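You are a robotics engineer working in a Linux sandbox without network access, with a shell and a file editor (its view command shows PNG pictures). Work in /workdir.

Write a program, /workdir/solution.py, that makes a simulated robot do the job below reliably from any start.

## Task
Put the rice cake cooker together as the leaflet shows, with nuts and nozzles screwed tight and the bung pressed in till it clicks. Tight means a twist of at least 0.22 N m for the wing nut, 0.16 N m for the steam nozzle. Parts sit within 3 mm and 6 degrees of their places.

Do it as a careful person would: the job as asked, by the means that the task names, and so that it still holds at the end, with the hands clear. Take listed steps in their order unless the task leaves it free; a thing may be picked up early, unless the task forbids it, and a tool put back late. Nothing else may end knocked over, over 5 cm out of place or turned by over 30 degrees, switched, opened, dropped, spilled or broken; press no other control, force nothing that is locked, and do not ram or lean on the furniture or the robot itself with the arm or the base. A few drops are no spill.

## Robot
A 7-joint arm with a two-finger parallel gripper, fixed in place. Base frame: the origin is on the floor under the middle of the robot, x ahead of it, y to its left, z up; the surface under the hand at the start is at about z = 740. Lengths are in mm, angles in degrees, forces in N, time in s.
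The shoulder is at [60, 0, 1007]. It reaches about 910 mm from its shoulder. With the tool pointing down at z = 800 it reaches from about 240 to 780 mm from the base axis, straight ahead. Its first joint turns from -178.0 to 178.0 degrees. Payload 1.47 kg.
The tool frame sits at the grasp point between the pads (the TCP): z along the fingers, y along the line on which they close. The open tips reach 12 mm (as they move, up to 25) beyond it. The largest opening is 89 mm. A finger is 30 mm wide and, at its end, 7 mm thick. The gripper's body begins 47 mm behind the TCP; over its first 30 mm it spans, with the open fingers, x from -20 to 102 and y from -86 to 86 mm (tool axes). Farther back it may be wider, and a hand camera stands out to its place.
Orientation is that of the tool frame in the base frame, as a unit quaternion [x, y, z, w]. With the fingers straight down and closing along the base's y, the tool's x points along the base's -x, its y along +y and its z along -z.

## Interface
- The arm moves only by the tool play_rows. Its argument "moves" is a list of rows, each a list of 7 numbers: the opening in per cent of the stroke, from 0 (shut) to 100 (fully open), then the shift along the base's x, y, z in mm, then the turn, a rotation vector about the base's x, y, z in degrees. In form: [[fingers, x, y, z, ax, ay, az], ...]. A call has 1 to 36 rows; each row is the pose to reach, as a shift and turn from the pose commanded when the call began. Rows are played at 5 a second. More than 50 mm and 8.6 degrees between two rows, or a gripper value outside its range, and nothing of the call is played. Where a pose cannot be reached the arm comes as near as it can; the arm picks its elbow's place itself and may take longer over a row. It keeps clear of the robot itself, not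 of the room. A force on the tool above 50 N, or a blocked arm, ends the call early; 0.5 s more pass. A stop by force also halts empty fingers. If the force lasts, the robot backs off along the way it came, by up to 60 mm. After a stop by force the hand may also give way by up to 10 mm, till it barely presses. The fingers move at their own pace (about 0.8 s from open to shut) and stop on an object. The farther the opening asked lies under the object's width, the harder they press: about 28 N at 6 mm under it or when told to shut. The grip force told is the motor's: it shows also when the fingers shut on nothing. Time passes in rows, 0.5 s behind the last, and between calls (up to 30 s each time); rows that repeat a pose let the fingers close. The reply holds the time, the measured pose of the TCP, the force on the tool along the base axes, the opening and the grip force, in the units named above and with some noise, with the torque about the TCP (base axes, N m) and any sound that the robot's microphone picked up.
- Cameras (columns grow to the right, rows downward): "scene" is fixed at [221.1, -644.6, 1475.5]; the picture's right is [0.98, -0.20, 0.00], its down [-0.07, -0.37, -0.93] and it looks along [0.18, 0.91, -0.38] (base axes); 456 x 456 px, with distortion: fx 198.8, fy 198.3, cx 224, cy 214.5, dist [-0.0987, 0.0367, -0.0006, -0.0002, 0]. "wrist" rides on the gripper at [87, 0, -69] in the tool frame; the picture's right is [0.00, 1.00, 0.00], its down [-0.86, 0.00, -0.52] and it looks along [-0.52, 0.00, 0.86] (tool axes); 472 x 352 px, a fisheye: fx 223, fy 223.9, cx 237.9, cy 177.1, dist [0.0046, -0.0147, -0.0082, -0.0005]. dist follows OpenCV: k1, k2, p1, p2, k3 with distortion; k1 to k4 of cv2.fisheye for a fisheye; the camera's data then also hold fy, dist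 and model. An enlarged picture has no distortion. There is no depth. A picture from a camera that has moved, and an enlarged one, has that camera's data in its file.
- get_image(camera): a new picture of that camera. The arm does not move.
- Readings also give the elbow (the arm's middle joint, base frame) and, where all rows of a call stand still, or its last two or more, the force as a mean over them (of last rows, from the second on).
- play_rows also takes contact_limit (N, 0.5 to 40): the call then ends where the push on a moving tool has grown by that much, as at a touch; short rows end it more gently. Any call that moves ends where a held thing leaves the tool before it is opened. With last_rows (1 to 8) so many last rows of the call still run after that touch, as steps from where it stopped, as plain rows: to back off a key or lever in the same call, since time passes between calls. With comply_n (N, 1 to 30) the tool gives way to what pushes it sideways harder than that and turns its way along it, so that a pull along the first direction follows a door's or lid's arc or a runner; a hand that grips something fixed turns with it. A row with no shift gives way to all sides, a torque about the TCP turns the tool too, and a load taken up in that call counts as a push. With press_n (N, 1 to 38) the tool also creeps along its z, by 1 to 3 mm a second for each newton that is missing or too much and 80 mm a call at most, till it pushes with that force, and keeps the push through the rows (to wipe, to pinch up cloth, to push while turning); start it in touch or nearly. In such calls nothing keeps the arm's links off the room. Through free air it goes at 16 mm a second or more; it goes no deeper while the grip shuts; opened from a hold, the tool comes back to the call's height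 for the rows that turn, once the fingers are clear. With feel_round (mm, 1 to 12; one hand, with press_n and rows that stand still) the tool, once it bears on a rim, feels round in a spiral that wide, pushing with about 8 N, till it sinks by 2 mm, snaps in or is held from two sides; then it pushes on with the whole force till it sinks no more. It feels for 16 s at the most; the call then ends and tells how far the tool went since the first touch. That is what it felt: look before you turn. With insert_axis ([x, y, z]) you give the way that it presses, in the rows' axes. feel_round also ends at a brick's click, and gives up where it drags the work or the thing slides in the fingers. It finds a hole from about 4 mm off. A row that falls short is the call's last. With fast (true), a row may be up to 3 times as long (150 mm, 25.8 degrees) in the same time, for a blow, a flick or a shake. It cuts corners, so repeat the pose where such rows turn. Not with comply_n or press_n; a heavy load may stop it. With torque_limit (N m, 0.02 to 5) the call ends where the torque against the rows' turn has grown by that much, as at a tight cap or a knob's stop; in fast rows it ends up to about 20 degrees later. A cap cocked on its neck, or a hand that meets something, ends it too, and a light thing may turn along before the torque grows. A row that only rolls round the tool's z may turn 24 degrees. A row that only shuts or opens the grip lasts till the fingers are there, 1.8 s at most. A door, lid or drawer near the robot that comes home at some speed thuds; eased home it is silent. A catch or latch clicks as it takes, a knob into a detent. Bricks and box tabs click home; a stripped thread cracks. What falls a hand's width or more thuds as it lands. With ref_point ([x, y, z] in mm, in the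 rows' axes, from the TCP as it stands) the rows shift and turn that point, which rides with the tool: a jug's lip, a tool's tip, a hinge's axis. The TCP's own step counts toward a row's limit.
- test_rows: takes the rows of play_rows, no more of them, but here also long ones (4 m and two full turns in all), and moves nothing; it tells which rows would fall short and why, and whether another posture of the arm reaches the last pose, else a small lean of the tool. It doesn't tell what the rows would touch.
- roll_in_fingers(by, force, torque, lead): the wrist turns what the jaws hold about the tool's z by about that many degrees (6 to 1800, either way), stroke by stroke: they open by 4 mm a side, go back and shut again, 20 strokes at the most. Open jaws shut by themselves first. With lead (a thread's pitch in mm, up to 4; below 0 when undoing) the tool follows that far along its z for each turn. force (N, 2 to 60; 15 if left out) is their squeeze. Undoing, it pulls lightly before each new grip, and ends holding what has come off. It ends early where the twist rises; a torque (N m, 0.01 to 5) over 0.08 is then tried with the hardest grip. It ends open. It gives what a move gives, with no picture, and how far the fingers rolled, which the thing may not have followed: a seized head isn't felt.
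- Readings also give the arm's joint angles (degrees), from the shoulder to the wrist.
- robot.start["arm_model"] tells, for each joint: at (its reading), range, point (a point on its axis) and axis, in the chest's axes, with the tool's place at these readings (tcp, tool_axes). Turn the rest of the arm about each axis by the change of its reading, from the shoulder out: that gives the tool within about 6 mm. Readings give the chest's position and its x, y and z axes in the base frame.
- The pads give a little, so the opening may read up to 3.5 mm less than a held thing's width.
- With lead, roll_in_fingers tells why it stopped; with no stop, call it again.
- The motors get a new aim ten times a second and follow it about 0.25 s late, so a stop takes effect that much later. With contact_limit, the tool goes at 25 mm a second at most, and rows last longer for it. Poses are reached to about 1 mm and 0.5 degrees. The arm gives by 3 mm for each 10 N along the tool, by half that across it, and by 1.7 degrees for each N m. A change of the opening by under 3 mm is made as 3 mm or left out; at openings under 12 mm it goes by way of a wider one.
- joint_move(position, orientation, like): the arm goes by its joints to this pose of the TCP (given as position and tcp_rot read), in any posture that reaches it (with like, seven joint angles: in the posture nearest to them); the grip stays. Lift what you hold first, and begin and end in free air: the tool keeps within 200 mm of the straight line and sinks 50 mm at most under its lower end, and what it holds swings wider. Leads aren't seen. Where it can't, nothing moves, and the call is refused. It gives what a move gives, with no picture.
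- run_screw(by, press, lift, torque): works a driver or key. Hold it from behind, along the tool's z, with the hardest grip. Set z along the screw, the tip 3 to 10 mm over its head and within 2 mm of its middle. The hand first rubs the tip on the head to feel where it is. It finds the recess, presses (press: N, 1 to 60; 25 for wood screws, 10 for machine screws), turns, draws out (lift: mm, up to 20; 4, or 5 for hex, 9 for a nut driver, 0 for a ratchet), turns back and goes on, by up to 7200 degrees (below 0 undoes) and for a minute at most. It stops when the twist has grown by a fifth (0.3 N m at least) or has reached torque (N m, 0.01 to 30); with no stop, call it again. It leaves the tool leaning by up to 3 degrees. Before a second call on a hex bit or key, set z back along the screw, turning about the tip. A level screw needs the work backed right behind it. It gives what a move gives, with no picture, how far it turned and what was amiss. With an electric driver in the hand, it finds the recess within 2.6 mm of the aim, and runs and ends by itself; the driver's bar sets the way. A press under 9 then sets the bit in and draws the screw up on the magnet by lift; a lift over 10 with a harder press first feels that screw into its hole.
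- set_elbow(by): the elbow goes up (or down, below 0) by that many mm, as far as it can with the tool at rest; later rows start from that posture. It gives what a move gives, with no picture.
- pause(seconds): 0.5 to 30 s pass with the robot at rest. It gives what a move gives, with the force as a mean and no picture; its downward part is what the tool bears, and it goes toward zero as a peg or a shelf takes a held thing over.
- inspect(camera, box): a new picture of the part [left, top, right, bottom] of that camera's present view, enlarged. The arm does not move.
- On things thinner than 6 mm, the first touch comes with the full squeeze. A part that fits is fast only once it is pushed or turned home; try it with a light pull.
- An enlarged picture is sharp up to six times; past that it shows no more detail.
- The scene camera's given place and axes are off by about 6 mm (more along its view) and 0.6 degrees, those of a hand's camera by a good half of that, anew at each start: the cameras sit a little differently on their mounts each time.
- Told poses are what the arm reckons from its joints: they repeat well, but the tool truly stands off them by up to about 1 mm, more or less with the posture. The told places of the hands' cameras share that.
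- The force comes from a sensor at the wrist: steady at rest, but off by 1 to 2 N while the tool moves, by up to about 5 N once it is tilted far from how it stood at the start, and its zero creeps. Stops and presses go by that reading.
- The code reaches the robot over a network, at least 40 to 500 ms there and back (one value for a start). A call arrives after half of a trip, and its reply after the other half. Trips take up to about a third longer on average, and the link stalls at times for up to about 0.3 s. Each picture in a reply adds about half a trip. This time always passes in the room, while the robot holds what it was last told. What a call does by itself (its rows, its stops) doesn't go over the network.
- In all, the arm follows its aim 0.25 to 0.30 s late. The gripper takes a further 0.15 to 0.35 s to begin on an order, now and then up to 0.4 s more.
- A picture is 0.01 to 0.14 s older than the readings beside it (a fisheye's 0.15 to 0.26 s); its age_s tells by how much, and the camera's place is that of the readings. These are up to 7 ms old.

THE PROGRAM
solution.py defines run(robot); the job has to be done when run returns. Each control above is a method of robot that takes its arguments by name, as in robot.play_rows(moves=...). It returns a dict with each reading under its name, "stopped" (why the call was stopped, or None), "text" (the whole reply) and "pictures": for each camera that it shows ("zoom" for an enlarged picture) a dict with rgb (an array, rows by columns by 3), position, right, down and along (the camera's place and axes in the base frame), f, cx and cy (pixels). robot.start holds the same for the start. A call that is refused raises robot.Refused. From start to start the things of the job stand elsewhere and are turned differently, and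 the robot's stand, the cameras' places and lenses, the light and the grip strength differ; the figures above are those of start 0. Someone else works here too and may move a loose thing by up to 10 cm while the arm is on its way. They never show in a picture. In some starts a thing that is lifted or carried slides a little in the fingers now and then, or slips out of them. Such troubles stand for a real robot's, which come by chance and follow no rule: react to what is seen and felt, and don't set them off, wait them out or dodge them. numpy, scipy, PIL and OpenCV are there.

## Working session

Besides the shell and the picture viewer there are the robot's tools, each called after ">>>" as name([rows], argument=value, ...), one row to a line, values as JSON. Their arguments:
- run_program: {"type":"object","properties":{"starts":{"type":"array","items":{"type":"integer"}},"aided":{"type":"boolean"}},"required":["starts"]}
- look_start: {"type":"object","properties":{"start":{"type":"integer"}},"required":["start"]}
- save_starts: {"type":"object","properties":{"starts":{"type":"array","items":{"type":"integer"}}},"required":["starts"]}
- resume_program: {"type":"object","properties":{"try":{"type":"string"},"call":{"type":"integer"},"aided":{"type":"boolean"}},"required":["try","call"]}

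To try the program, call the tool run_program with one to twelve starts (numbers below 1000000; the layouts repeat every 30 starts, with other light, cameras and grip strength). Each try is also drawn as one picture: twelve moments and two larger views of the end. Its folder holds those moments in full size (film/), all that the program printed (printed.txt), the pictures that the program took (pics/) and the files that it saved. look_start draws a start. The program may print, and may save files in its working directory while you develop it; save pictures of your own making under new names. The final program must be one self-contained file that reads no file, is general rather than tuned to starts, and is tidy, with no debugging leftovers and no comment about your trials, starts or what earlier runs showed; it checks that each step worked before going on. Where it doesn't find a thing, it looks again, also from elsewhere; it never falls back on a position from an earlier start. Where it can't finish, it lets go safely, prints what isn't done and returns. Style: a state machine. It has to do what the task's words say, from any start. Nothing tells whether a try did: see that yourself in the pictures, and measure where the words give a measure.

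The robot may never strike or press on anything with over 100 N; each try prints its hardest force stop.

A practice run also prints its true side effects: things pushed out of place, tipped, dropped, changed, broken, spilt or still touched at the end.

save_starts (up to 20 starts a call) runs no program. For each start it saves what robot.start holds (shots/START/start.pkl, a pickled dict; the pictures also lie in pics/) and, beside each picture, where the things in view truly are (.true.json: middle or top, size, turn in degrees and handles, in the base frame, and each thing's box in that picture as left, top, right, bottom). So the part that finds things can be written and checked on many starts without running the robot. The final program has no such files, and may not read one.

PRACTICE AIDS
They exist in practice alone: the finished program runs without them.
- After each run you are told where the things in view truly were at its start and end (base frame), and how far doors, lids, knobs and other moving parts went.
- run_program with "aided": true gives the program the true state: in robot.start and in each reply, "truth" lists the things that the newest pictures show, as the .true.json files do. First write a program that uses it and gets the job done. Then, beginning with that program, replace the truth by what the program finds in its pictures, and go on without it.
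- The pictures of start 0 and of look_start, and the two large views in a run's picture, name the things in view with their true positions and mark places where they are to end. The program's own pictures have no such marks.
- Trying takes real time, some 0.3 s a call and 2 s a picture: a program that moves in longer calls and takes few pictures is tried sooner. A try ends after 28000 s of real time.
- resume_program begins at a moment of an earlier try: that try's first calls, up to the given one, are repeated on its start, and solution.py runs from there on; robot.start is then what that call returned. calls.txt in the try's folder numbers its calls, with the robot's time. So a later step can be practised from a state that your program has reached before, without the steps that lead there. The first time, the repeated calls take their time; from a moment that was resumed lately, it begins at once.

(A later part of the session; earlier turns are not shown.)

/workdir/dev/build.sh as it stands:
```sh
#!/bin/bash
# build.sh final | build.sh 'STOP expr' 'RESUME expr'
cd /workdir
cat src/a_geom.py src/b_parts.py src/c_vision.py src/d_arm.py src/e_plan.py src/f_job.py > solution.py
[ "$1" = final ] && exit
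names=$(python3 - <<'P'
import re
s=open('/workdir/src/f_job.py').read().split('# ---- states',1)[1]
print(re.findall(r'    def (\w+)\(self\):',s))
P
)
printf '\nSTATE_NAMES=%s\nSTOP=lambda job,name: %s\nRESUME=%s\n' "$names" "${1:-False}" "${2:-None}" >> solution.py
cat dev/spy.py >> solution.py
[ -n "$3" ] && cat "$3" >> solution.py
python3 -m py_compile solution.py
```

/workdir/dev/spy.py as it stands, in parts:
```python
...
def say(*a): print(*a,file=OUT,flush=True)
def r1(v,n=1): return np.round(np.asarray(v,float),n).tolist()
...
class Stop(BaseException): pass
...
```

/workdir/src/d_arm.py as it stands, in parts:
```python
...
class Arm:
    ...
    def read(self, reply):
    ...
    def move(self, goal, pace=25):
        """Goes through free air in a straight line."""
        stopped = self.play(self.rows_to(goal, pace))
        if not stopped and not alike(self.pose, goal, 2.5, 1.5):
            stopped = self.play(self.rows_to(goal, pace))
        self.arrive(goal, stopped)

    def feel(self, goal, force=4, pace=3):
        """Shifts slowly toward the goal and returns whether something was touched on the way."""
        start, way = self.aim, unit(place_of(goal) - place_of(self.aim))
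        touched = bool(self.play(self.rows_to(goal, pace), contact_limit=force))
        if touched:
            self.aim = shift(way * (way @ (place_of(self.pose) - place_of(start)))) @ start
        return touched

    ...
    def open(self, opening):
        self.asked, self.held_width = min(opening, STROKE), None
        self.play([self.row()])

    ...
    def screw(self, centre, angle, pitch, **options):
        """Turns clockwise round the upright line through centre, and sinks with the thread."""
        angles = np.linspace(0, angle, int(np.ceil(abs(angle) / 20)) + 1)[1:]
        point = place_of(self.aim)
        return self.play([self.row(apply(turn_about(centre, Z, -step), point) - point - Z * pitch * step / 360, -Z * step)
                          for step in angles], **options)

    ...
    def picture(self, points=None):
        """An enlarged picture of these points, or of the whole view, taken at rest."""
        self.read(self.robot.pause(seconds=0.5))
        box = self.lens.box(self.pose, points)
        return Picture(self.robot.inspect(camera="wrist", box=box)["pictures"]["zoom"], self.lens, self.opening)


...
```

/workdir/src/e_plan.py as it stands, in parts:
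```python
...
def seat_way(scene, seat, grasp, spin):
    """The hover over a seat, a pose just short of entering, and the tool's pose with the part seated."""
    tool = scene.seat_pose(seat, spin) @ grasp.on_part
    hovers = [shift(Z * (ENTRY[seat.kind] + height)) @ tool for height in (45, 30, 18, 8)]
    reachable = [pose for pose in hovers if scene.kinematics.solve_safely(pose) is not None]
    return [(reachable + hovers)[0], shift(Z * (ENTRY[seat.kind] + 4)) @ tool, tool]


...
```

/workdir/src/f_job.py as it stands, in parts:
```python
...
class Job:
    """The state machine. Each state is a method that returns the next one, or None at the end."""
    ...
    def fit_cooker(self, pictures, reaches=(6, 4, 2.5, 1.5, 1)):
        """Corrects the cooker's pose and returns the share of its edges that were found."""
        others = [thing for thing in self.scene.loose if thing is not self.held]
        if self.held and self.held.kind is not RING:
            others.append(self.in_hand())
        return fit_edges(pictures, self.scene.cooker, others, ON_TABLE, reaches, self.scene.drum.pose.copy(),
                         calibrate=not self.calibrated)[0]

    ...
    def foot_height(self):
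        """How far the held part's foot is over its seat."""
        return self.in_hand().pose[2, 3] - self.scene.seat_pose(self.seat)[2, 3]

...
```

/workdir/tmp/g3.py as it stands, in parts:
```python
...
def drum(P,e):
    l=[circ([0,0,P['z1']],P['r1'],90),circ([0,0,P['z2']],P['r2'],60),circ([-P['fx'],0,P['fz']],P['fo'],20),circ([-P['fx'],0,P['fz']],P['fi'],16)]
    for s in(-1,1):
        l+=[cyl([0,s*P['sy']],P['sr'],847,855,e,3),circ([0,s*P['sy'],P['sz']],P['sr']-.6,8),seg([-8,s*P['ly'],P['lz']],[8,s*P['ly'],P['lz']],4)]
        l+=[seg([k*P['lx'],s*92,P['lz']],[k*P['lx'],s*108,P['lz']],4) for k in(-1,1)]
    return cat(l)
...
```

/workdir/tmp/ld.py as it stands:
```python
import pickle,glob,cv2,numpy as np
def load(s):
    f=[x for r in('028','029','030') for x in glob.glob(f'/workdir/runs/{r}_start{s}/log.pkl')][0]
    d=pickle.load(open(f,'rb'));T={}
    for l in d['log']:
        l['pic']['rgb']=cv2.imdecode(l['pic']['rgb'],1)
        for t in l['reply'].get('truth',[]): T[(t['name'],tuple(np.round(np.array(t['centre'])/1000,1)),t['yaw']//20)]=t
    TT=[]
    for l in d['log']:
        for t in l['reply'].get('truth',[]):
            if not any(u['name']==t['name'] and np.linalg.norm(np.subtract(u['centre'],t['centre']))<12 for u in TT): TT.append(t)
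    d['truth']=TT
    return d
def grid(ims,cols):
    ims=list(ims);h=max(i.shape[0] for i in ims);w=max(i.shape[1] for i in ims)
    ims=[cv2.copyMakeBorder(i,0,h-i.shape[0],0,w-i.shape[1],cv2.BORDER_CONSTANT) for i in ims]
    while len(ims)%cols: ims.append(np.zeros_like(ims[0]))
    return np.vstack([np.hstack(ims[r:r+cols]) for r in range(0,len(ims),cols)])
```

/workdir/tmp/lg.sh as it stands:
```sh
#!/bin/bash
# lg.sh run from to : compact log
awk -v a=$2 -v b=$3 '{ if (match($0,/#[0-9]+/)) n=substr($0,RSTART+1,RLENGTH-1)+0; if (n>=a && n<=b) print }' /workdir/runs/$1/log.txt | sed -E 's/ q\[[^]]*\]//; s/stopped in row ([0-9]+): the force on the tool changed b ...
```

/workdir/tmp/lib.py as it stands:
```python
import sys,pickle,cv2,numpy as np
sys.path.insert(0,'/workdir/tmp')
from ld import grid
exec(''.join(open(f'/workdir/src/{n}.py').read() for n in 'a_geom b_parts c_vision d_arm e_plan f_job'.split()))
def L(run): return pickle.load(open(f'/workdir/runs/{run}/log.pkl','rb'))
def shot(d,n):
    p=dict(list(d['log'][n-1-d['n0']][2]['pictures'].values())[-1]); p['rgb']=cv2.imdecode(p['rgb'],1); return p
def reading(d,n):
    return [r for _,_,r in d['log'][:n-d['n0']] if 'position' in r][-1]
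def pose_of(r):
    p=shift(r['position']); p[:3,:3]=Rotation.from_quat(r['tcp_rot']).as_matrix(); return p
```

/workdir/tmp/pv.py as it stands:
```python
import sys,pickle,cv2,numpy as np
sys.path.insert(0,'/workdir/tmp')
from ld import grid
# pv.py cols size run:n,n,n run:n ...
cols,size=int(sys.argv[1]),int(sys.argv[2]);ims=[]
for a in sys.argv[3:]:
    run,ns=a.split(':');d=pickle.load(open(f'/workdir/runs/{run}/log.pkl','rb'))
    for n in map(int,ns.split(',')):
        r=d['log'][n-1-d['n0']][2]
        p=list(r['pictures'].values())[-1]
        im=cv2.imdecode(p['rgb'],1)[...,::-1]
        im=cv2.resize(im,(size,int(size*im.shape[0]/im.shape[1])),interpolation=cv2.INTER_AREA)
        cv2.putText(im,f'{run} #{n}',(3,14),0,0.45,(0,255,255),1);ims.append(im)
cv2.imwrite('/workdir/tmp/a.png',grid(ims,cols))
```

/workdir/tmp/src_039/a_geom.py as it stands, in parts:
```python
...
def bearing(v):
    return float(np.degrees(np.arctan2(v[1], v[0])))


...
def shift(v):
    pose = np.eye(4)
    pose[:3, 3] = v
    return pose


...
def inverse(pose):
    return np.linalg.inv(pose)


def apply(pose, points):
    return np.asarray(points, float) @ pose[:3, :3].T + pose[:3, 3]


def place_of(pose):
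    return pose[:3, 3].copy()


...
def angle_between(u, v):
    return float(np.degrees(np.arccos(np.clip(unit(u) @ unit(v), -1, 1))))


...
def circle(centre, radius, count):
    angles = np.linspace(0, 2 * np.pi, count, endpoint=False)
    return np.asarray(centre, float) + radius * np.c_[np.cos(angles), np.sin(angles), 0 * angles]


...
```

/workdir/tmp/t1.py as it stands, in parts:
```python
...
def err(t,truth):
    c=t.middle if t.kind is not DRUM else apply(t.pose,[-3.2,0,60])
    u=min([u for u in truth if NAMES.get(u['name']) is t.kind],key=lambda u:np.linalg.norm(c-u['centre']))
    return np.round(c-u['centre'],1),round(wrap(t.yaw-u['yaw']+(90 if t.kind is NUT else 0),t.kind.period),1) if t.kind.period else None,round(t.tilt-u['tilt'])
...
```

```bash
cd /workdir; tmp/lg.sh 043_start39 174 232 150 | grep -E "==|REC|FIT" | cut -c1-150; python3 - <<'P'
exec(open('/workdir/tmp/lib.py').read())
d=L('043_start39')
for n,(a,b,r) in enumerate(d['log'],1):
    if a=='inspect' and 200<n<320:
        print(n,[(u['name'][-3:],u['centre'],u['tilt'],u['yaw']) for u in r['truth'] if u['name'] in('wing nut','cooker lid')])
        if n>285: break
P
python3 tmp/pv.py 3 420 043_start39:231,238,$(grep -E "FIT #(29|30)[0-9] drum" runs/043_start39/log.txt | head -1 | grep -o "#[0-9]*" | tr -d '#')
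```

```text
 FIT #179 drumx5 2pic spr0 share 0.76 hits 548 moved [-0.1,0.5,0] [0,0,0] before err[0.4,-0.4,0] yaw0.3 tilt 0/0 after err[0.4,0.1,0] yaw0.3 tilt 0/0
 FIT #179 drumx5 2pic spr0 share 0.76 hits 547 moved [4.9,-4.4,0] [0,0,4] before err[-4.7,4.3,0] yaw-3.7 tilt 0/0 after err[0.3,0.1,0] yaw0.3 tilt 0/0
 FIT #179 drumx5 2pic spr0 share 0.27 hits 199 moved [1.2,-1.5,0] [0,0,1.3] before err[-9.5,9.4,0] yaw-7.7 tilt 0/0 after err[-8.2,8,0] yaw-6.5 tilt 0
 FIT #179 drumx5 2pic spr0 share 0.26 hits 194 moved [-0.7,1.8,0] [0,0,-0.6] before err[-13.9,14.8,0] yaw-11.7 tilt 0/0 after err[-14.6,16.7,0] yaw-12
 FIT #179 drumx5 2pic spr0 share 0.24 hits 181 moved [0.1,0.4,0] [0,0,0.4] before err[-17.9,20.6,0] yaw-15.7 tilt 0/0 after err[-17.7,21,0] yaw-15.4 t
 FIT #179 drumx5 2pic spr0 share 0.23 hits 167 moved [1.3,-1.9,0] [0,0,1.8] before err[-21.5,26.5,0] yaw-19.7 tilt 0/0 after err[-20.1,24.7,0] yaw-17.
 FIT #179 drumx5 2pic spr0 share 0.22 hits 164 moved [0.7,-1.3,0] [0,0,1.3] before err[-24.7,32.7,0] yaw-23.7 tilt 0/0 after err[-23.9,31.5,0] yaw-22.
== #179 t336.6 choose seat wing nut 
== #179 t336.6 pick seat wing nut wing nut tilt 90 at [121,602,748] r605 lean 12 to [122,683,748]
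 REC #184 wing nut 0.98 moved [-1.3,-0.7,0.3] 3 err[-0.3,0.3,0.8] yaw-0.4 tilt 89/90
 REC #187 wing nut 0.95 moved [-0.2,-0.1,0] -0 err[-0.4,0.2,0.8] yaw-0.9 tilt 89/90
== #193 t359.1 transfer seat wing nut 
== #198 t367.8 choose seat wing nut 
== #198 t367.8 pick seat wing nut wing nut tilt 90 at [131,676,748] r680 lean 0 to [526,377,740]
 REC #202 wing nut 0.90 moved [3.1,2,0.3] 2 err[0.2,0.3,0.8] yaw1.6 tilt 90/90
 REC #205 wing nut 0.90 moved [0.1,0.4,-0.3] 0 err[0.2,0.7,0.5] yaw1.7 tilt 93/90
== #211 t388.6 transfer seat wing nut 
== #218 t407.4 choose seat wing nut 
== #218 t407.4 pick seat wing nut wing nut tilt 0 at [526,377,751] r600 lean 0 seat
 REC #224 wing nut 0.78 moved [-2.5,-1,0] -17 err[-0.5,0.4,0.2] yaw2.0 tilt 0/0
== #224 t414.0 choose seat wing nut 
== #224 t414.0 pick seat wing nut wing nut tilt 0 at [524,376,751] r597 lean 0 seat
 REC #228 wing nut 0.78 moved [0.3,-0.1,0] -0 err[-0.2,0.4,0.2] yaw1.6 tilt 0/0
 REC #231 wing nut 0.86 moved [-0.5,0.1,0] -1 err[-0.7,0.4,0.2] yaw1.0 tilt 0/0
202 [('lid', [308.0, 465.0, 863.0], 0, 137.0), ('nut', [376.0, 538.0, 864.0], 0, -30.0), ('nut', [134.0, 678.0, 748.0], 90, 53.0)]
205 [('lid', [308.0, 465.0, 863.0], 0, 137.0), ('nut', [376.0, 538.0, 864.0], 0, -30.0), ('nut', [134.0, 678.0, 748.0], 90, 53.0)]
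224 [('lid', [308.0, 465.0, 863.0], 0, 137.0), ('nut', [376.0, 538.0, 864.0], 0, -30.0), ('nut', [524.0, 376.0, 751.0], 0, 110.0)]
228 [('lid', [308.0, 465.0, 863.0], 0, 137.0), ('nut', [376.0, 538.0, 864.0], 0, -30.0), ('nut', [524.0, 376.0, 751.0], 0, 110.0)]
231 [('lid', [308.0, 465.0, 863.0], 0, 137.0), ('nut', [376.0, 538.0, 864.0], 0, -30.0), ('nut', [524.0, 376.0, 751.0], 0, 110.0)]
238 [('lid', [308.0, 465.0, 863.0], 0, 137.0), ('nut', [376.0, 538.0, 864.0], 0, -30.0), ('nut', [241.0, 391.0, 916.0], 0, 155.0)]
268 [('lid', [307.0, 464.0, 863.0], 0, 136.0), ('nut', [375.0, 537.0, 864.0], 0, -31.0), ('nut', [237.0, 393.0, 870.0], 0, 42.0)]
271 [('lid', [307.0, 464.0, 863.0], 0, 136.0), ('nut', [375.0, 537.0, 864.0], 0, -31.0), ('nut', [237.0, 393.0, 870.0], 0, 42.0)]
274 [('lid', [307.0, 464.0, 863.0], 0, 136.0), ('nut', [375.0, 537.0, 864.0], 0, -31.0), ('nut', [237.0, 393.0, 870.0], 0, 42.0)]
277 [('lid', [307.0, 464.0, 863.0], 0, 136.0), ('nut', [375.0, 537.0, 864.0], 0, -31.0), ('nut', [237.0, 393.0, 870.0], 0, 42.0)]
280 [('lid', [307.0, 464.0, 863.0], 0, 136.0), ('nut', [375.0, 537.0, 864.0], 0, -31.0), ('nut', [237.0, 393.0, 870.0], 0, 42.0)]
283 [('lid', [307.0, 464.0, 863.0], 0, 136.0), ('nut', [375.0, 537.0, 864.0], 0, -31.0), ('nut', [237.0, 393.0, 870.0], 0, 42.0)]
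288 [('lid', [307.0, 464.0, 863.0], 0, 136.0), ('nut', [375.0, 537.0, 864.0], 0, -31.0), ('nut', [237.0, 393.0, 870.0], 0, 42.0)]
```

View /workdir/tmp/a.png

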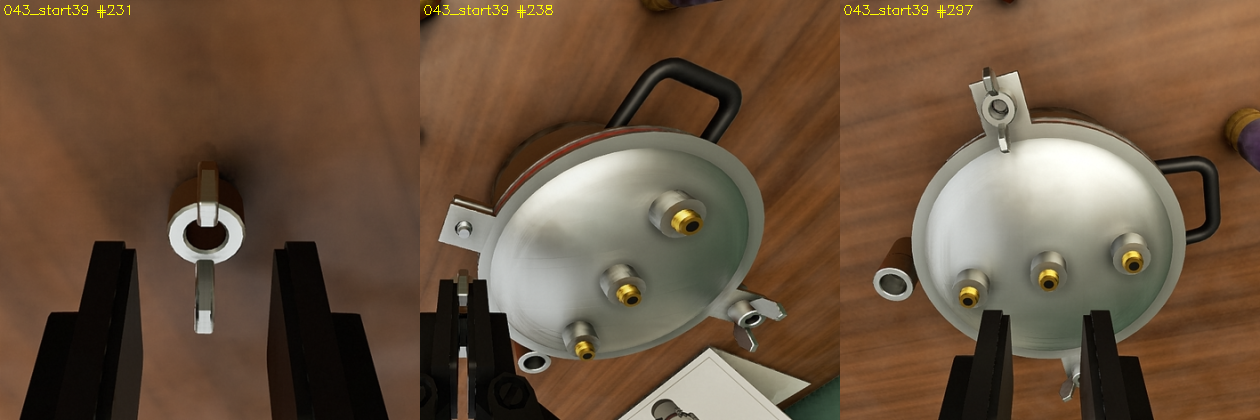

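```bash
cd /workdir; grep -E "^  #(239|24[0-9]|25[0-9]|26[0-3]) " runs/043_start39/log.txt | sed -E 's/.*(#[0-9]+).*(p\[[^]]*\]).*(w[0-9.]+).*(M\S+) (q\[[^]]*\]).*/\1 \2 \3 \4 \5/' | sed -n '1,4p;19,26p'; python3 - <<'P'
exec(open('/workdir/tmp/lib.py').read())
d=L('043_start39')
for n in (238,240,241,246,247,258,259,261,262):
    r=reading(d,n); p=pose_of(r); print(n,round(bearing(p[:3,0])),round(angle_between(p[:3,2],-Z),1),r['moment'],r['text'][-150:] if n in(259,262) else '')
P
n=$(grep -B3 "fingers met" runs/043_start39/log.txt | grep -o "#[0-9]*" | head -1 | tr -d '#'); tmp/lg.sh 043_start39 $((n-3)) $((n+3)) 170
```

```text
#239 p[241.1, 391.6, 903.8] w4.1 M0.0 q[50, -3, 15, 131, 1, 52, -91]
#240 p[240.1, 391.3, 897.2] w4.1 M0.0 q[50, -2, 15, 132, 1, 50, -91]
#241 p[241.2, 390.1, 896.1] w4.1 M0.01 q[44, -2, 21, 132, 1, 50, 89]
#242 p[240.9, 391.7, 900.2] w4.1 M0.0 q[44, -3, 21, 131, 1, 51, 88]
#257 p[241.3, 393.9, 903.8] w4.1 M0.0 q[44, -2, 21, 131, 1, 52, -91]
#258 p[241.3, 393.8, 896.2] w4.1 M0.0 q[44, -2, 21, 131, 1, 50, -91]
#259 p[239.5, 392.3, 894.8] w4.1 M0.04 q[40, -2, 26, 131, 1, 51, 89]
#260 p[239.7, 392.1, 894.8] w4.1 M0.01 q[40, -2, 26, 132, 1, 50, 89]
#261 p[239.7, 392.2, 894.8] w4.1 M0.0 q[40, -2, 26, 131, 1, 51, 89]
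#262 p[239.9, 391.6, 895.1] w38.1 M0.04 q[42, -2, 23, 131, 1, 51, -91]
#263 p[239.8, 391.6, 895.1] w46.4 M-0.01 q[42, -2, 23, 131, 1, 51, -91]
238 155 0.0 [-0.01, -0.06, -0.01] 
240 155 0.0 [0.0, -0.04, 0.0] 
241 -25 0.4 [-0.07, -0.15, 0.01] 
246 156 0.1 [-0.05, -0.06, 0.0] 
247 -24 0.3 [-0.13, -0.08, 0.01] 
258 156 0.1 [-0.01, -0.02, 0.0] 
259 -25 0.5 [-0.08, 0.0, 0.04] a turn about the tool's z of: [80.0, -260.0]
chest position: [0.0, 0.0, 1007.0]
chest axes: [[1.0, 0.0, 0.0], [0.0, 1.0, 0.0001], [0.0, -0.0001, 1.0]]
261 -24 0.5 [-0.07, -0.01, 0.0] 
262 156 0.5 [-0.04, 0.06, 0.04] bout the tool's z of: [260.0, -80.0]
chest position: [-0.1, 0.0, 1007.0]
chest axes: [[1.0, 0.0, 0.0001], [0.0, 1.0, 0.0001], [-0.0001, -0.0001, 1.0]]
 FIT #346 drumx6 2pic spr0 share 0.55 hits 424 moved [0,0.1,0] [0,0,-0.4] before err[0.6,-0.4,0] yaw0.5 tilt 0/0 after err[0.6,-0.3,0] yaw0.1 tilt 0/0
 FIT #346 drumx6 2pic spr0 share 0.47 hits 362 moved [4.1,-4.1,0] [0,0,2.9] before err[-4.4,4.4,0] yaw-3.5 tilt 0/0 after err[-0.2,0.4,0] yaw-0.6 tilt 0/0
 FIT #346 drumx6 2pic spr0 share 0.27 hits 210 moved [1.1,-1.4,0] [0,0,0.7] before err[-9.1,9.6,0] yaw-7.5 tilt 0/0 after err[-8,8.3,0] yaw-6.7 tilt 0/0
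 FIT #346 drumx6 2pic spr0 share 0.24 hits 188 moved [0.1,-1.1,0] [0,0,0.4] before err[-13.5,15.1,0] yaw-11.5 tilt 0/0 after err[-13.3,14,0] yaw-11.1 tilt 0/0
 FIT #346 drumx6 2pic spr0 share 0.25 hits 196 moved [0.4,-0.8,0] [0,0,0.1] before err[-17.4,20.8,0] yaw-15.5 tilt 0/0 after err[-17,20.1,0] yaw-15.3 tilt 0/0
 FIT #346 drumx6 2pic spr0 share 0.22 hits 177 moved [1.1,-2.3,0] [0,0,1.1] before err[-20.9,26.9,0] yaw-19.5 tilt 0/0 after err[-19.7,24.6,0] yaw-18.4 tilt 0/0
 FIT #346 drumx6 2pic spr0 share 0.20 hits 161 moved [0,-1.1,0] [0,0,0.4] before err[-24,33.1,0] yaw-23.5 tilt 0/0 after err[-24,32.1,0] yaw-23.1 tilt 0/0
== #346 t596.2 choose seat wing nut 
== #346 t596.2 regrip seat wing nut 
 #347 t600.2 play 1 [27,0,0,0,0,0,0] p[337.8,466.1,973] w24.0 F[-0.49,-0.11,0.22] M0.0 
 #348 t603.9 join p[236.9,392.7,908.4] w24.0 F[-0.2,-0.1,0.5] M0.0 
 #349 t604.8 play 1 [27,0,0,0,0,0,0] p[237,392.8,908.6] w24.0 F[-0.15,-0.08,0.35] M0.0 
 #350 t606.0 play 7 [27,0,0,-20,0,0,0] {cl3} p[237.1,393,906.7] w24.0 F[-0.1,-0.4,1.2] M0.0 TOUCH r3 
!! TROUBLE regrip the fingers met something on the way down
== #350 t606.0 recover seat wing nut 
 #351 t607.3 play 1 [36,0,0,0,0,0,0] p[237.1,392.9,906.7] w32.1 F[-0.22,0,0.57] M0.0 
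```

```bash
cd /workdir; tmp/lg.sh 043_start40 698 724 170; grep -h HELD runs/043_*/log.txt runs/039_*/log.txt | python3 -c "
import sys,re
for l in sys.stdin:
    m=re.search(r'HELD #\d+ (.*) share (\S+) slid (\[.*?\]) (\[.*?\]) before err(\[.*?\]).*?tilt (\S+) after err(\[.*?\]).*tilt (\S+)',l)
    if m:
        b=eval(m[5]);a=eval(m[7])
        if max(map(abs,b))>2.5 or max(map(abs,a))>2.5: print(m[1],m[2],m[3],m[4],b,m[6],a,m[8])
"; python3 tmp/pv.py 3 400 043_start40:707,713,715
```

```text
 FIT #699 drumx11 2pic spr0 share 0.86 hits 1135 moved [-0.2,0.2,0] [0,0,-0.1] before err[-0.1,0,0] yaw0.3 tilt 0/0 after err[-0.3,0.2,0] yaw0.2 tilt 0/0
 SEATED #699 bamboo tube 1.01 off [-0.2,0,-0.5] tilt 0.2 nominal err[0.4,0,0] yaw tilt 0/0
== #699 t1616.8 choose seat bamboo tube 
== #699 t1616.8 pick seat bamboo tube bamboo tube tilt 0 at [153,593,795] r600 lean 0 seat
 #700 t1621.4 play 1 [51.8,0,0,0,0,0,0] p[503,423.1,1095.7] w46.5 F[-1,0.04,-0.46] M0.01 
 #701 t1623.4 join p[151.9,593.2,936.3] w46.5 F[-1.1,0,-0.5] M0.0 
 REC #703 bamboo tube 0.93 moved [0.6,-1.1,0] 0 err[-0.4,-0.1,0] yaw tilt 0/0
 #704 t1626.9 play 3 [51.8,0.6,-1.1,-55,0,0,0] p[153.7,591.9,881.3] w46.5 F[-0.9,-0.1,-0.6] M0.01 
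 REC #706 bamboo tube 0.95 moved [-0.3,0.5,0] 0 err[-0.7,0.4,0] yaw tilt 0/0
 #707 t1629.8 play 1 [51.8,-0.3,0.5,0,0,0,0] p[152.8,592,881.3] w46.5 F[-0.9,-0.2,-0.7] M0.01 
 #708 t1633.3 play 13 [51.8,0,0,-36.6,0,0,0] {cl3} p[152.6,592.2,843.5] w46.5 F[-0.9,-0.2,-0.4] M0.01 
 #709 t1635.2 play 2 [0,0,0,0,0,0,0] p[152.7,592.4,844.3] w30.8 F[-0.87,-0.2,-0.34] M0.01 
 #710 t1636.5 play 2 [0,0,0,32,0,0,0] p[152.8,591.9,875.9] w30.8 F[-0.8,-0.5,-1.9] M0.01 
== #710 t1636.5 carry seat bamboo tube 
 #711 t1641.0 play 18 [0,329.5,-123.2,184,0,0,7.1] p[482.9,468.6,1060.5] w30.8 F[-1.2,-0.2,-1.5] M0.01 
 FIT #713 drumx11 1pic spr0 share 0.80 hits 357 moved [0.1,-0.2,0] [0,0,0.1] before err[-0.3,0.2,0] yaw0.2 tilt 0/0 after err[-0.2,0,0] yaw0.3 tilt 0/0
== #713 t1641.0 insert seat bamboo tube 
 HELD #715 bamboo tube share 0.89 slid [-1.7,0.1,1.7] [-0.1,4.5,0] before err[0.4,0.4,27] yaw tilt 0/1 after err[1,0.9,25.4] yaw tilt 4/1
 #716 t1646.2 play 2 [0,2.4,2.1,-35.5,-3,3.4,0.1] p[484.3,471.2,1037.4] w29.7 F[-2.2,-0.1,15.2] M0.01 
 #717 t1647.3 play 1 [0,0,0,0,0,0,0] p[484.4,471.3,1037.4] w29.7 F[-2.19,-0.26,15.65] M0.01 
!! TROUBLE insert the arm was stopped: it fell short
== #717 t1647.3 recover seat bamboo tube 
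 #718 t1649.4 play 2 [0,-2.4,-2.1,35.5,3,-3.4,-0.1] p[482.2,469.2,1060.1] w29.7 F[-0.8,0.1,-1] M0.01 
 #719 t1654.0 play 17 [0,-265.4,118.3,-182.5,-3.9,2.5,31.8] p[217.6,587.4,877.5] w29.7 F[-0.6,-0.1,-1] M0.01 
 #720 t1655.9 play 1 [0,0,0,-10,0,0,0] p[217.2,587.4,867.8] w29.7 F[-0.8,-0.1,-1.1] M0.02 
 #721 t1657.4 play 12 [0,0,0,-34,0,0,0] {cl3} p[217.3,587.6,866.8] w29.7 F[-0.9,0.2,-0.4] M0.02 TOUCH r3 
 #722 t1659.1 play 1 [56.3,0,0,0,0,0,0] p[217.3,587.7,866.8] w49.7 F[-0.89,0.15,-0.66] M0.01 
 #723 t1660.9 play 4 [56.3,0,0,59.2,0,0,0] p[217.3,587.6,926.1] w49.7 F[-0.8,-0.2,-0.9] M0.01 
== #723 t1660.9 survey seat bamboo tube 
 #724 t1662.5 play 1 [100,0,0,0,0,0,0] p[217.4,587.7,926.1] w88.9 F[-0.89,-0.11,-0.75] M0.01 
bamboo tube 0.89 [-1.7, 0.1, 1.7] [-0.1, 4.5, -0.0] [0.4, 0.4, 27.0] 0/1 [1.0, 0.9, 25.4] 4/1
bamboo tube 0.78 [-1.7, -0.2, 1.5] [0.1, 1.4, -0.0] [1.9, 1.6, 5.7] 0/2 [1.1, 1.2, 4.2] 1/2
bamboo tube 1.04 [3.1, -0.3, -2.6] [-0.1, -1.0, -0.0] [-0.4, -0.1, 0.5] 0/0 [-0.2, 2.4, 3.1] 1/0
bamboo tube 1.03 [2.5, -0.4, -3.1] [-0.5, -1.0, 0.0] [-0.4, -0.4, 0.0] 0/0 [-0.1, 1.5, 3.1] 1/0
bamboo tube 1.00 [3.3, 0.7, -2.9] [-0.1, -0.9, 0.0] [0.0, -1.8, 0.1] 0/0 [0.8, 0.9, 3.0] 1/0
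bamboo tube 1.02 [3.0, -0.5, -3.4] [-0.3, -0.7, -0.0] [0.2, -0.7, -0.5] 0/0 [-1.8, 1.0, 3.0] 1/0
bamboo tube 0.98 [2.8, 0.2, -2.8] [-0.1, -1.0, -0.0] [-0.1, -0.4, 0.5] 0/0 [1.2, -2.2, 3.3] 1/0
bamboo tube 0.96 [0.7, -0.0, -0.9] [-0.1, -0.8, -0.0] [2.4, -0.3, -0.1] 0/0 [2.7, -0.2, 0.8] 1/0
bamboo tube 0.95 [2.6, -0.1, -1.9] [0.0, -0.9, -0.0] [-0.7, 1.1, 0.4] 0/0 [-1.7, 2.3, 2.9] 1/0
bamboo tube 0.86 [3.4, 0.4, -2.7] [-0.3, -0.7, 0.0] [0.4, 0.4, 0.2] 0/0 [3.2, 1.7, 2.9] 1/0
lid 0.95 [-1.0, 0.1, 3.7] [-0.4, -0.8, 0.1] [0.8, 0.2, 4.7] 0/1 [0.5, -0.0, 0.9] 1/1Traceback (most recent call last):
  File "/workdir/tmp/pv.py", line 10, in <module>
    p=list(r['pictures'].values())[-1]
      ~~~~~~~~~~~~~~~~~~~~~~~~~~~~^^^^
IndexError: list index out of range
```

View /workdir/tmp/a.png

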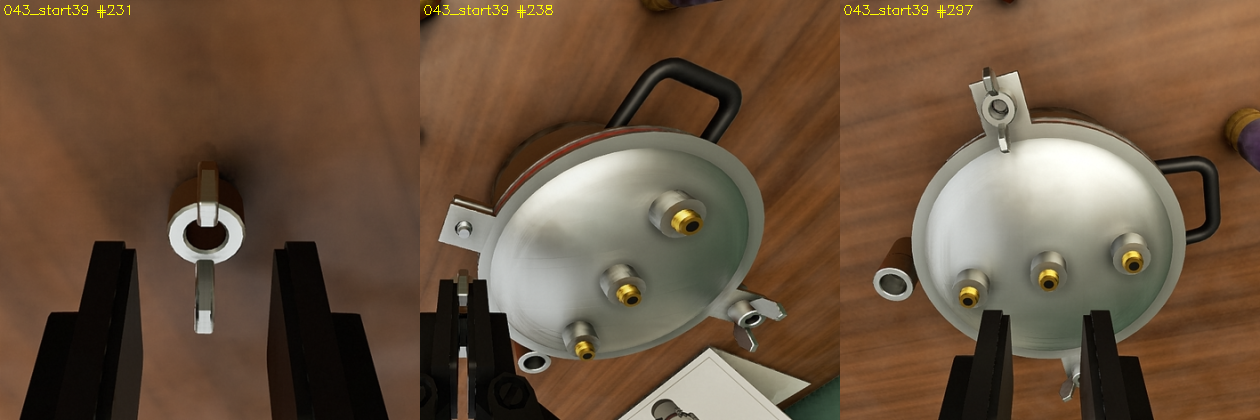

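```bash
cd /workdir; python3 tmp/pv.py 3 400 043_start40:713,715,$(grep "HELD.*tube" runs/043_start40/log.txt | head -1 | grep -o "#[0-9]*" | tr -d '#'); grep -h FOOT runs/043_*/log.txt runs/039_*/log.txt | awk '{k=$3$4; if ($3=="lid"||$3=="bung") k=$3; a[k]=a[k]" "$NF} END{for(k in a) print k,a[k]}' | cut -c1-420
```

```text
bung  9.6 10.4 9.6 9.5 10.0 10.7 10.5 15.2 9.8 13.4 9.7 10.2 10.8 10.1 10.5 10.7 9.2 10.4 10.6
sealingring  2.3 2.0 1.8 1.4 1.9 2.2 -0.4 3.1 4.2 0.2 2.8 3.7 2.2 2.5 -0.3 4.0 -1.1 2.2 1.5 3.2 1.1 2.0 2.2 1.5 1.9 8.7 8.0 7.4 5.9 1.2
bambootube  0.9 0.7 0.7 2.9 3.0 6.0 4.2 3.3 3.3 2.3 1.6 2.3 1.4 2.1 1.1 2.9 2.1 3.0 3.5 2.7 3.6 -0.3 1.5 -0.2 2.2 2.4 2.6 1.4 2.0 1.7 2.0 1.0 3.4 1.2 1.7 0.4 2.1 2.5 1.6 1.0 1.5 1.5 0.9 1.2 1.1 3.4 2.5 2.0 2.0 2.1 2.0 2.6 1.5 1.2
lid  1.1 0.9 0.6 1.1 0.5 0.8 1.0 1.2 0.0 1.4 1.1 1.4 1.0 1.1 0.6 0.8 0.2 1.2 1.3 0.9 7.0 1.3 5.3 3.6 7.8 4.0 10.9 4.6 12.4 4.6 4.8 12.3 12.2 12.6 12.2 4.1 3.7 4.0 3.8 0.8
wingnut  6.3 6.7 6.6 8.3 7.3 7.4 7.3 7.0 8.3 6.3 6.4 6.0 7.8 7.7 6.8 5.8 6.2 7.0 7.4 9.9 8.4 6.3 6.3 6.8 6.4 6.2 7.0 7.0 6.5 6.5 6.8 7.1 8.9 8.8 10.1 6.3 6.4 7.3 6.6 6.2 6.6 6.5 7.7 8.0 6.6 6.6 6.0 6.2 6.6 6.5
splashplate  0.2 0.9 -0.1 1.8 -0.3 0.1 1.0 1.6 0.3 1.4 0.5 1.2 0.6 1.3 0.4 0.4 0.8 0.9 0.8 1.8 0.6 0.2 0.8 1.4
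steamnozzle  5.4 5.8 6.1 5.7 7.3 5.2 5.3 5.6 5.5 5.2 5.7 6.5 5.5 5.1 5.3 5.9 5.8 7.7 5.5 5.8 6.8 5.4 5.2 5.7 5.8 5.4 5.2 5.5 5.7 4.9 5.4 5.3 4.8 5.6 6.2 5.2 5.4 5.1 5.3 5.2 5.3 5.5 5.4 5.5 5.8 5.9 5.1 5.7 5.5 6.1 5.6 5.2 5.5 5.4 5.2 4.9 5.0 4.9
```

View /workdir/tmp/a.png

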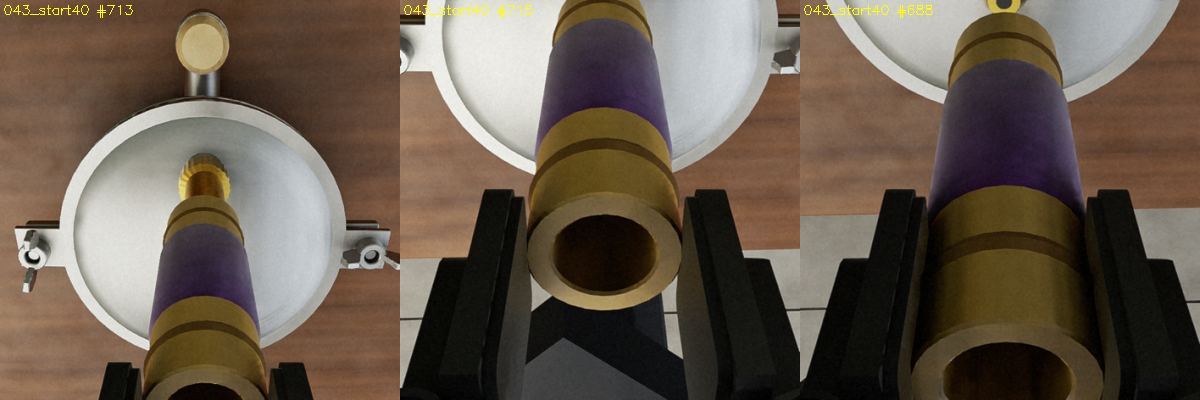

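```bash
cd /workdir; cat > dev/x4.py <<'P'

def _insert(self):
    arm=self.arm
    _,near,tool=seat_way(self.scene,self.seat,self.plan.grasp,self.plan.spin)
    def nut():
        arm.robot.get_image(camera='wrist')
        U={n:[u for u in SPY.truth if u['name']==n] for n in('wing nut','cooker drum')}
        u=min(U['wing nut'],key=lambda u:np.linalg.norm(np.subtract(u['centre'],place_of(arm.pose))))
        return u['centre'],u['tilt'],U['cooker drum'][0]['centre'][:2],U['cooker drum'][0]['yaw']
    for name,opt in (('plain',{}),('press',dict(press_n=4)),('both',dict(press_n=4,comply_n=1.5))):
        for off in ((0,0),(1.5,0),(0,1.5),(-1.5,0),(0,-1.5),(2.5,0),(0,2.5),(-2.5,0),(0,-2.5)):
            o=shift([*off,0])
            arm.move(o@shift(Z*4)@near)
            arm.feel(o@shift(Z*3)@tool,force=3,pace=2); h=self.foot_height()
            try: arm.screw(place_of(arm.aim@inverse(self.plan.grasp.on_part)),180,1.25,torque_limit=0.1,**opt)
            except arm.robot.Refused as e: say('RES refused',e); arm.screw(place_of(arm.aim),180,1.25,**opt)
            F=arm.force.copy(); p=place_of(arm.pose); tilt=angle_between(arm.pose[:3,2],-Z); on=arm.aim
            took=arm.feel(shift(Z*4)@on,force=2.5,pace=0.4)
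            say('RES',name,off,'foot %.1f'%h,'took',took,'F',r1(F),'p',r1(p),'tilt %.1f'%tilt,nut())
            if took:
                arm.move(on); arm.screw(place_of(arm.aim),-180,1.25,comply_n=2); arm.screw(place_of(arm.aim),-60,1.25)
                if arm.feel(shift(Z*6)@arm.aim,force=2.5,pace=0.4): say('RES stuck'); raise Stop()
                arm.screw(place_of(arm.aim),55,0)
            else:
                arm.move(shift(Z*6)@arm.aim); arm.screw(place_of(arm.aim),-170,0)
            arm.move(shift(Z*45)@near)
            self.fit_cooker([arm.picture(circle(apply(self.scene.drum.pose,Z*110),125,16))],(4,2.5,1.5,1))
            _,near,tool=seat_way(self.scene,self.seat,self.plan.grasp,self.plan.spin)
    raise Stop()
Job.insert=_insert
P
dev/build.sh "job.troubles>=1" "('043_start39',238)" dev/x4.py
```

```text
(no output)
```

>>> resume_program(try="043_start39", call=238, aided=true)

```text
start 39: the program ran to its end; ended at 649 s after 138 calls; force stops 0; side effects: bumbong nut1 is still touched; picture: runs/044_start39/film.png
truly, at the start (base frame, mm): cooker drum middle [310.0, 464.0, 800.0], turned 137.0 degrees; splash plate middle [566.0, 395.0, 786.0], turned -43.0 degrees; sealing ring middle [455.0, 228.0, 744.0], turned -150.0 degrees; cooker lid middle [173.0, 779.0, 755.0], turned -148.0 degrees; bamboo tube middle [-68.0, 685.0, 795.0], turned 36.0 degrees; bamboo tube middle [26.0, 611.0, 795.0], turned -99.0 degrees; bamboo tube middle [180.0, 567.0, 795.0], turned -138.0 degrees; wing nut middle [26.0, 528.0, 748.0], turned -9.0 degrees; wing nut middle [120.0, 601.0, 748.0], turned 13.0 degrees; steam nozzle middle [53.0, 456.0, 751.0], turned 167.0 degrees; steam nozzle middle [193.0, 351.0, 751.0],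 turned 80.0 degrees; steam nozzle middle [122.0, 406.0, 751.0], turned 91.0 degrees; filler bung middle [622.0, 173.0, 755.0], turned -96.0 degrees
truly, at the end (base frame, mm): cooker drum middle [313.0, 468.0, 800.0], turned 134.0 degrees; sealing ring middle [311.0, 469.0, 844.0], turned -122.0 degrees; cooker lid middle [311.0, 469.0, 863.0], turned 134.0 degrees; bamboo tube middle [-68.0, 685.0, 795.0], turned 36.0 degrees; bamboo tube middle [26.0, 611.0, 795.0], turned -99.0 degrees; bamboo tube middle [180.0, 567.0, 795.0], turned -138.0 degrees; wing nut middle [384.0, 539.0, 864.0], turned -34.0 degrees; wing nut middle [239.0, 401.0, 870.0], turned -147.0 degrees; steam nozzle middle [53.0, 456.0, 751.0], turned 167.0 degrees; steam nozzle middle [193.0, 351.0, 751.0], turned 80.0 degrees; steam nozzle middle [122.0, 406.0, 751.0], turned 91.0 degrees; filler bung middle [622.0, 173.0, 755.0], turned -96.0 degrees
```

```bash
cd /workdir; grep -E "RES|TROUBLE|Error" runs/044_start39/log.txt | cut -c1-170
```

```text
RES plain (0, 0) foot 7.6 took False F [0.8, -3.1, 1.3] p [240.6, 389.5, 896.4] tilt 0.4 ([238.0, 393.0, 875.0], 5, [308.0, 462.0], 137.0)
RES plain (1.5, 0) foot 7.4 took False F [-0.6, -4.3, 4.0] p [241.2, 389.4, 896.2] tilt 0.6 ([238.0, 392.0, 874.0], 4, [308.0, 461.0], 137.0)
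RES plain (0, 1.5) foot 7.3 took True F [-2.1, -4.4, 2.7] p [238.1, 390.0, 895.7] tilt 0.5 ([235.0, 391.0, 870.0], 0, [306.0, 462.0], 136.0)
RES plain (-1.5, 0) foot 7.8 took False F [-0.8, -0.7, 3.3] p [238.7, 392.7, 896.7] tilt 0.3 ([236.0, 394.0, 874.0], 0, [310.0, 465.0], 137.0)
RES plain (0, -1.5) foot 7.8 took False F [-1.0, 0.3, 2.7] p [240.4, 391.1, 896.7] tilt 0.3 ([237.0, 392.0, 873.0], 0, [310.0, 465.0], 137.0)
RES plain (2.5, 0) foot 7.5 took True F [-0.5, -3.3, 1.3] p [242.0, 390.8, 895.9] tilt 0.3 ([239.0, 392.0, 870.0], 0, [309.0, 464.0], 137.0)
RES plain (0, 2.5) foot 7.8 took True F [-1.6, -2.8, -1.4] p [242.0, 393.9, 895.4] tilt 0.3 ([239.0, 395.0, 869.0], 0, [310.0, 465.0], 136.0)
RES plain (-2.5, 0) foot 7.9 took True F [0.4, -3.2, 1.5] p [239.8, 395.4, 896.1] tilt 0.3 ([238.0, 397.0, 869.0], 0, [310.0, 465.0], 135.0)
RES plain (0, -2.5) foot 8.7 took False F [0.2, 1.3, 2.5] p [239.6, 393.5, 897.5] tilt 0.3 ([238.0, 395.0, 874.0], 0, [312.0, 466.0], 136.0)
RES press (0, 0) foot 8.0 took True F [0.9, -3.3, 3.3] p [241.5, 394.6, 896.0] tilt 0.4 ([240.0, 396.0, 869.0], 0, [312.0, 465.0], 135.0)
RES press (1.5, 0) foot 8.3 took True F [-2.0, -3.2, 3.2] p [241.0, 396.9, 896.2] tilt 0.5 ([239.0, 398.0, 870.0], 0, [312.0, 466.0], 134.0)
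RES press (0, 1.5) foot 8.1 took True F [0.3, -3.8, 3.1] p [241.2, 399.3, 896.2] tilt 0.5 ([239.0, 400.0, 869.0], 0, [313.0, 468.0], 134.0)
RES stuck
```

```bash
cd /workdir; python3 - <<'P'
s=open('/workdir/dev/x4.py').read()
s=s.replace("(('plain',{}),('press',dict(press_n=4)),('both',dict(press_n=4,comply_n=1.5)))","(('both',dict(press_n=4,comply_n=1.5)),('press',dict(press_n=4)))")
s=s.replace("""arm.screw(place_of(arm.aim),-60,1.25)
                if arm.feel(shift(Z*6)@arm.aim,force=2.5,pace=0.4): say('RES stuck'); raise Stop()
                arm.screw(place_of(arm.aim),55,0)""","""back=0
                while arm.feel(shift(Z*6)@arm.aim,force=2.5,pace=0.4):
                    if back>=75: say('RES stuck'); raise Stop()
                    arm.screw(place_of(arm.aim),-25,1.25); back+=25
                if back: arm.screw(place_of(arm.aim),back,0)""")
open('/workdir/dev/x4.py','w').write(s)
P
dev/build.sh "job.troubles>=1" "('043_start39',238)" dev/x4.py; tmp/lg.sh 044_start39 364 380 150
```

```text
 #364 t632.4 play 3 [0,0,0,0,0,0,-55] p[241.3,400.1,903.5] w4.1 F[-0.4,0,0] M0.0 
 #365 t633.4 play 2 [0,-2.7,-3.7,40.9,0.1,0.3,-4.9] p[238,396.3,945] w4.1 F[-0.5,-0.1,0] M-0.01 
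 FIT #367 drumx5 1pic spr0 share 0.55 hits 212 moved [2.4,2,0] [0,0,-0.5] before err[-2.5,-2,0] yaw-0.0 tilt 0/0 after err[-0.1,-0.1,0] yaw-0.6 tilt 0
 #368 t635.9 play 2 [0,1.7,4.1,-41,0,0,-0.5] p[240.1,400.8,903.3] w4.1 F[-0.5,0.2,0.6] M0.0 
 #369 t637.7 play 7 [0,0,0,-12,0,0,0] {cl3} p[239.7,399.8,897] w4.1 F[-0.6,-0.5,0.4] M-0.01 TOUCH r6 
 FOOT #369 wing nut 8.1
 #370 t640.5 play 9 [0,0,0,-0.6,0,0,-180] {'torque_limit': 0.1,'press_n': 4} p[241.2,399.3,896.2] w4.1 F[0.3,-3.8,3.1] M0.04 
 #371 t642.7 play 11 [0,0,0,4,0,0,0] {cl2.5} p[240.9,399.5,896.2] w4.1 F[0.8,-1.7,0.5] M-0.03 TOUCH r8 
RES press (0,1.5) foot 8.1 took True F [0.3,-3.8,3.1] p [241.2,399.3,896.2] tilt 0.5 ([239,400,869],0,[313,468],134.0)
 #373 t643.8 play 1 [0,0,0,0.2,0,0,0] p[240.9,399.5,896.2] w4.1 F[1.3,-1.8,0.5] M-0.03 
 #374 t646.2 play 9 [0,0,0,0.6,0,0,180] {'comply_n': 2} p[237.4,401.6,896.8] w4.1 F[-2,-2.5,1.2] M-0.01 
 #375 t647.5 play 3 [0,0,0,0.2,0,0,60] p[237.3,400.6,896.9] w4.1 F[-4,-5.7,3.4] M-0.02 
 #376 t649.2 play 16 [0,0,0,6,0,0,0] {cl2.5} p[237.3,400.6,896.9] w4.1 F[-2.4,-2.1,1.4] M-0.01 TOUCH r5 
RES stuck
```

>>> resume_program(try="043_start39", call=238, aided=true)

```text
start 39: the program ran to its end; ended at 581 s after 92 calls; force stops 0; side effects: bumbong nut1 is still touched; picture: runs/045_start39/film.png
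truly, at the start (base frame, mm): cooker drum middle [310.0, 464.0, 800.0], turned 137.0 degrees; splash plate middle [566.0, 395.0, 786.0], turned -43.0 degrees; sealing ring middle [455.0, 228.0, 744.0], turned -150.0 degrees; cooker lid middle [173.0, 779.0, 755.0], turned -148.0 degrees; bamboo tube middle [-68.0, 685.0, 795.0], turned 36.0 degrees; bamboo tube middle [26.0, 611.0, 795.0], turned -99.0 degrees; bamboo tube middle [180.0, 567.0, 795.0], turned -138.0 degrees; wing nut middle [26.0, 528.0, 748.0], turned -9.0 degrees; wing nut middle [120.0, 601.0, 748.0], turned 13.0 degrees; steam nozzle middle [53.0, 456.0, 751.0], turned 167.0 degrees; steam nozzle middle [193.0, 351.0, 751.0], turned 80.0 degrees; steam nozzle middle [122.0, 406.0, 751.0], turned 91.0 degrees; filler bung middle [622.0, 173.0, 755.0], turned -96.0 degrees
truly, at the end (base frame, mm): cooker drum middle [276.0, 495.0, 800.0], turned 162.0 degrees; sealing ring middle [273.0, 494.0, 844.0], turned -94.0 degrees; cooker lid middle [273.0, 495.0, 863.0], turned 161.0 degrees; bamboo tube middle [-68.0, 685.0, 795.0], turned 36.0 degrees; bamboo tube middle [26.0, 611.0, 795.0], turned -99.0 degrees; bamboo tube middle [180.0, 571.0, 796.0], turned -138.0 degrees; wing nut middle [304.0, 591.0, 864.0], turned -6.0 degrees; wing nut middle [242.0, 402.0, 871.0], turned -130.0 degrees; steam nozzle middle [53.0, 456.0, 751.0], turned 167.0 degrees; steam nozzle middle [193.0, 351.0, 751.0], turned 80.0 degrees; steam nozzle middle [122.0, 406.0, 751.0], turned 91.0 degrees; filler bung middle [622.0, 173.0, 755.0], turned -96.0 degrees
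```

```bash
cd /workdir; grep -E "RES|TROUBLE|Error" runs/045_start39/log.txt | cut -c1-170
```

```text
RES both (0, 0) foot 7.5 took True F [0.5, -1.7, 3.3] p [243.4, 390.3, 896.2] tilt 1.7 ([241.0, 390.0, 871.0], 5, [310.0, 463.0], 138.0)
RES both (1.5, 0) foot 7.5 took True F [-0.9, -3.2, 4.5] p [244.3, 388.0, 896.3] tilt 0.7 ([240.0, 389.0, 872.0], 4, [309.0, 462.0], 138.0)
RES both (0, 1.5) foot 7.3 took False F [-0.6, -0.6, 5.8] p [240.6, 394.0, 896.3] tilt 0.7 ([237.0, 395.0, 872.0], 1, [276.0, 489.0], 164.0)
RES both (-1.5, 0) foot 7.2 took False F [-0.5, 0.8, 3.9] p [239.7, 393.1, 896.4] tilt 0.3 ([236.0, 394.0, 873.0], 1, [276.0, 489.0], 164.0)
RES both (0, -1.5) foot 7.4 took False F [1.1, 0.9, 4.7] p [239.5, 394.1, 896.2] tilt 0.8 ([235.0, 395.0, 872.0], 1, [276.0, 489.0], 164.0)
RES both (2.5, 0) foot 7.9 took True F [0.7, -4.5, 5.2] p [245.0, 394.2, 896.5] tilt 0.3 ([242.0, 395.0, 872.0], 5, [275.0, 489.0], 163.0)
RES both (0, 2.5) foot 7.3 took True F [1.1, -3.9, 5.4] p [243.3, 398.8, 896.3] tilt 1.0 ([241.0, 400.0, 871.0], 5, [275.0, 493.0], 162.0)
RES stuck
```

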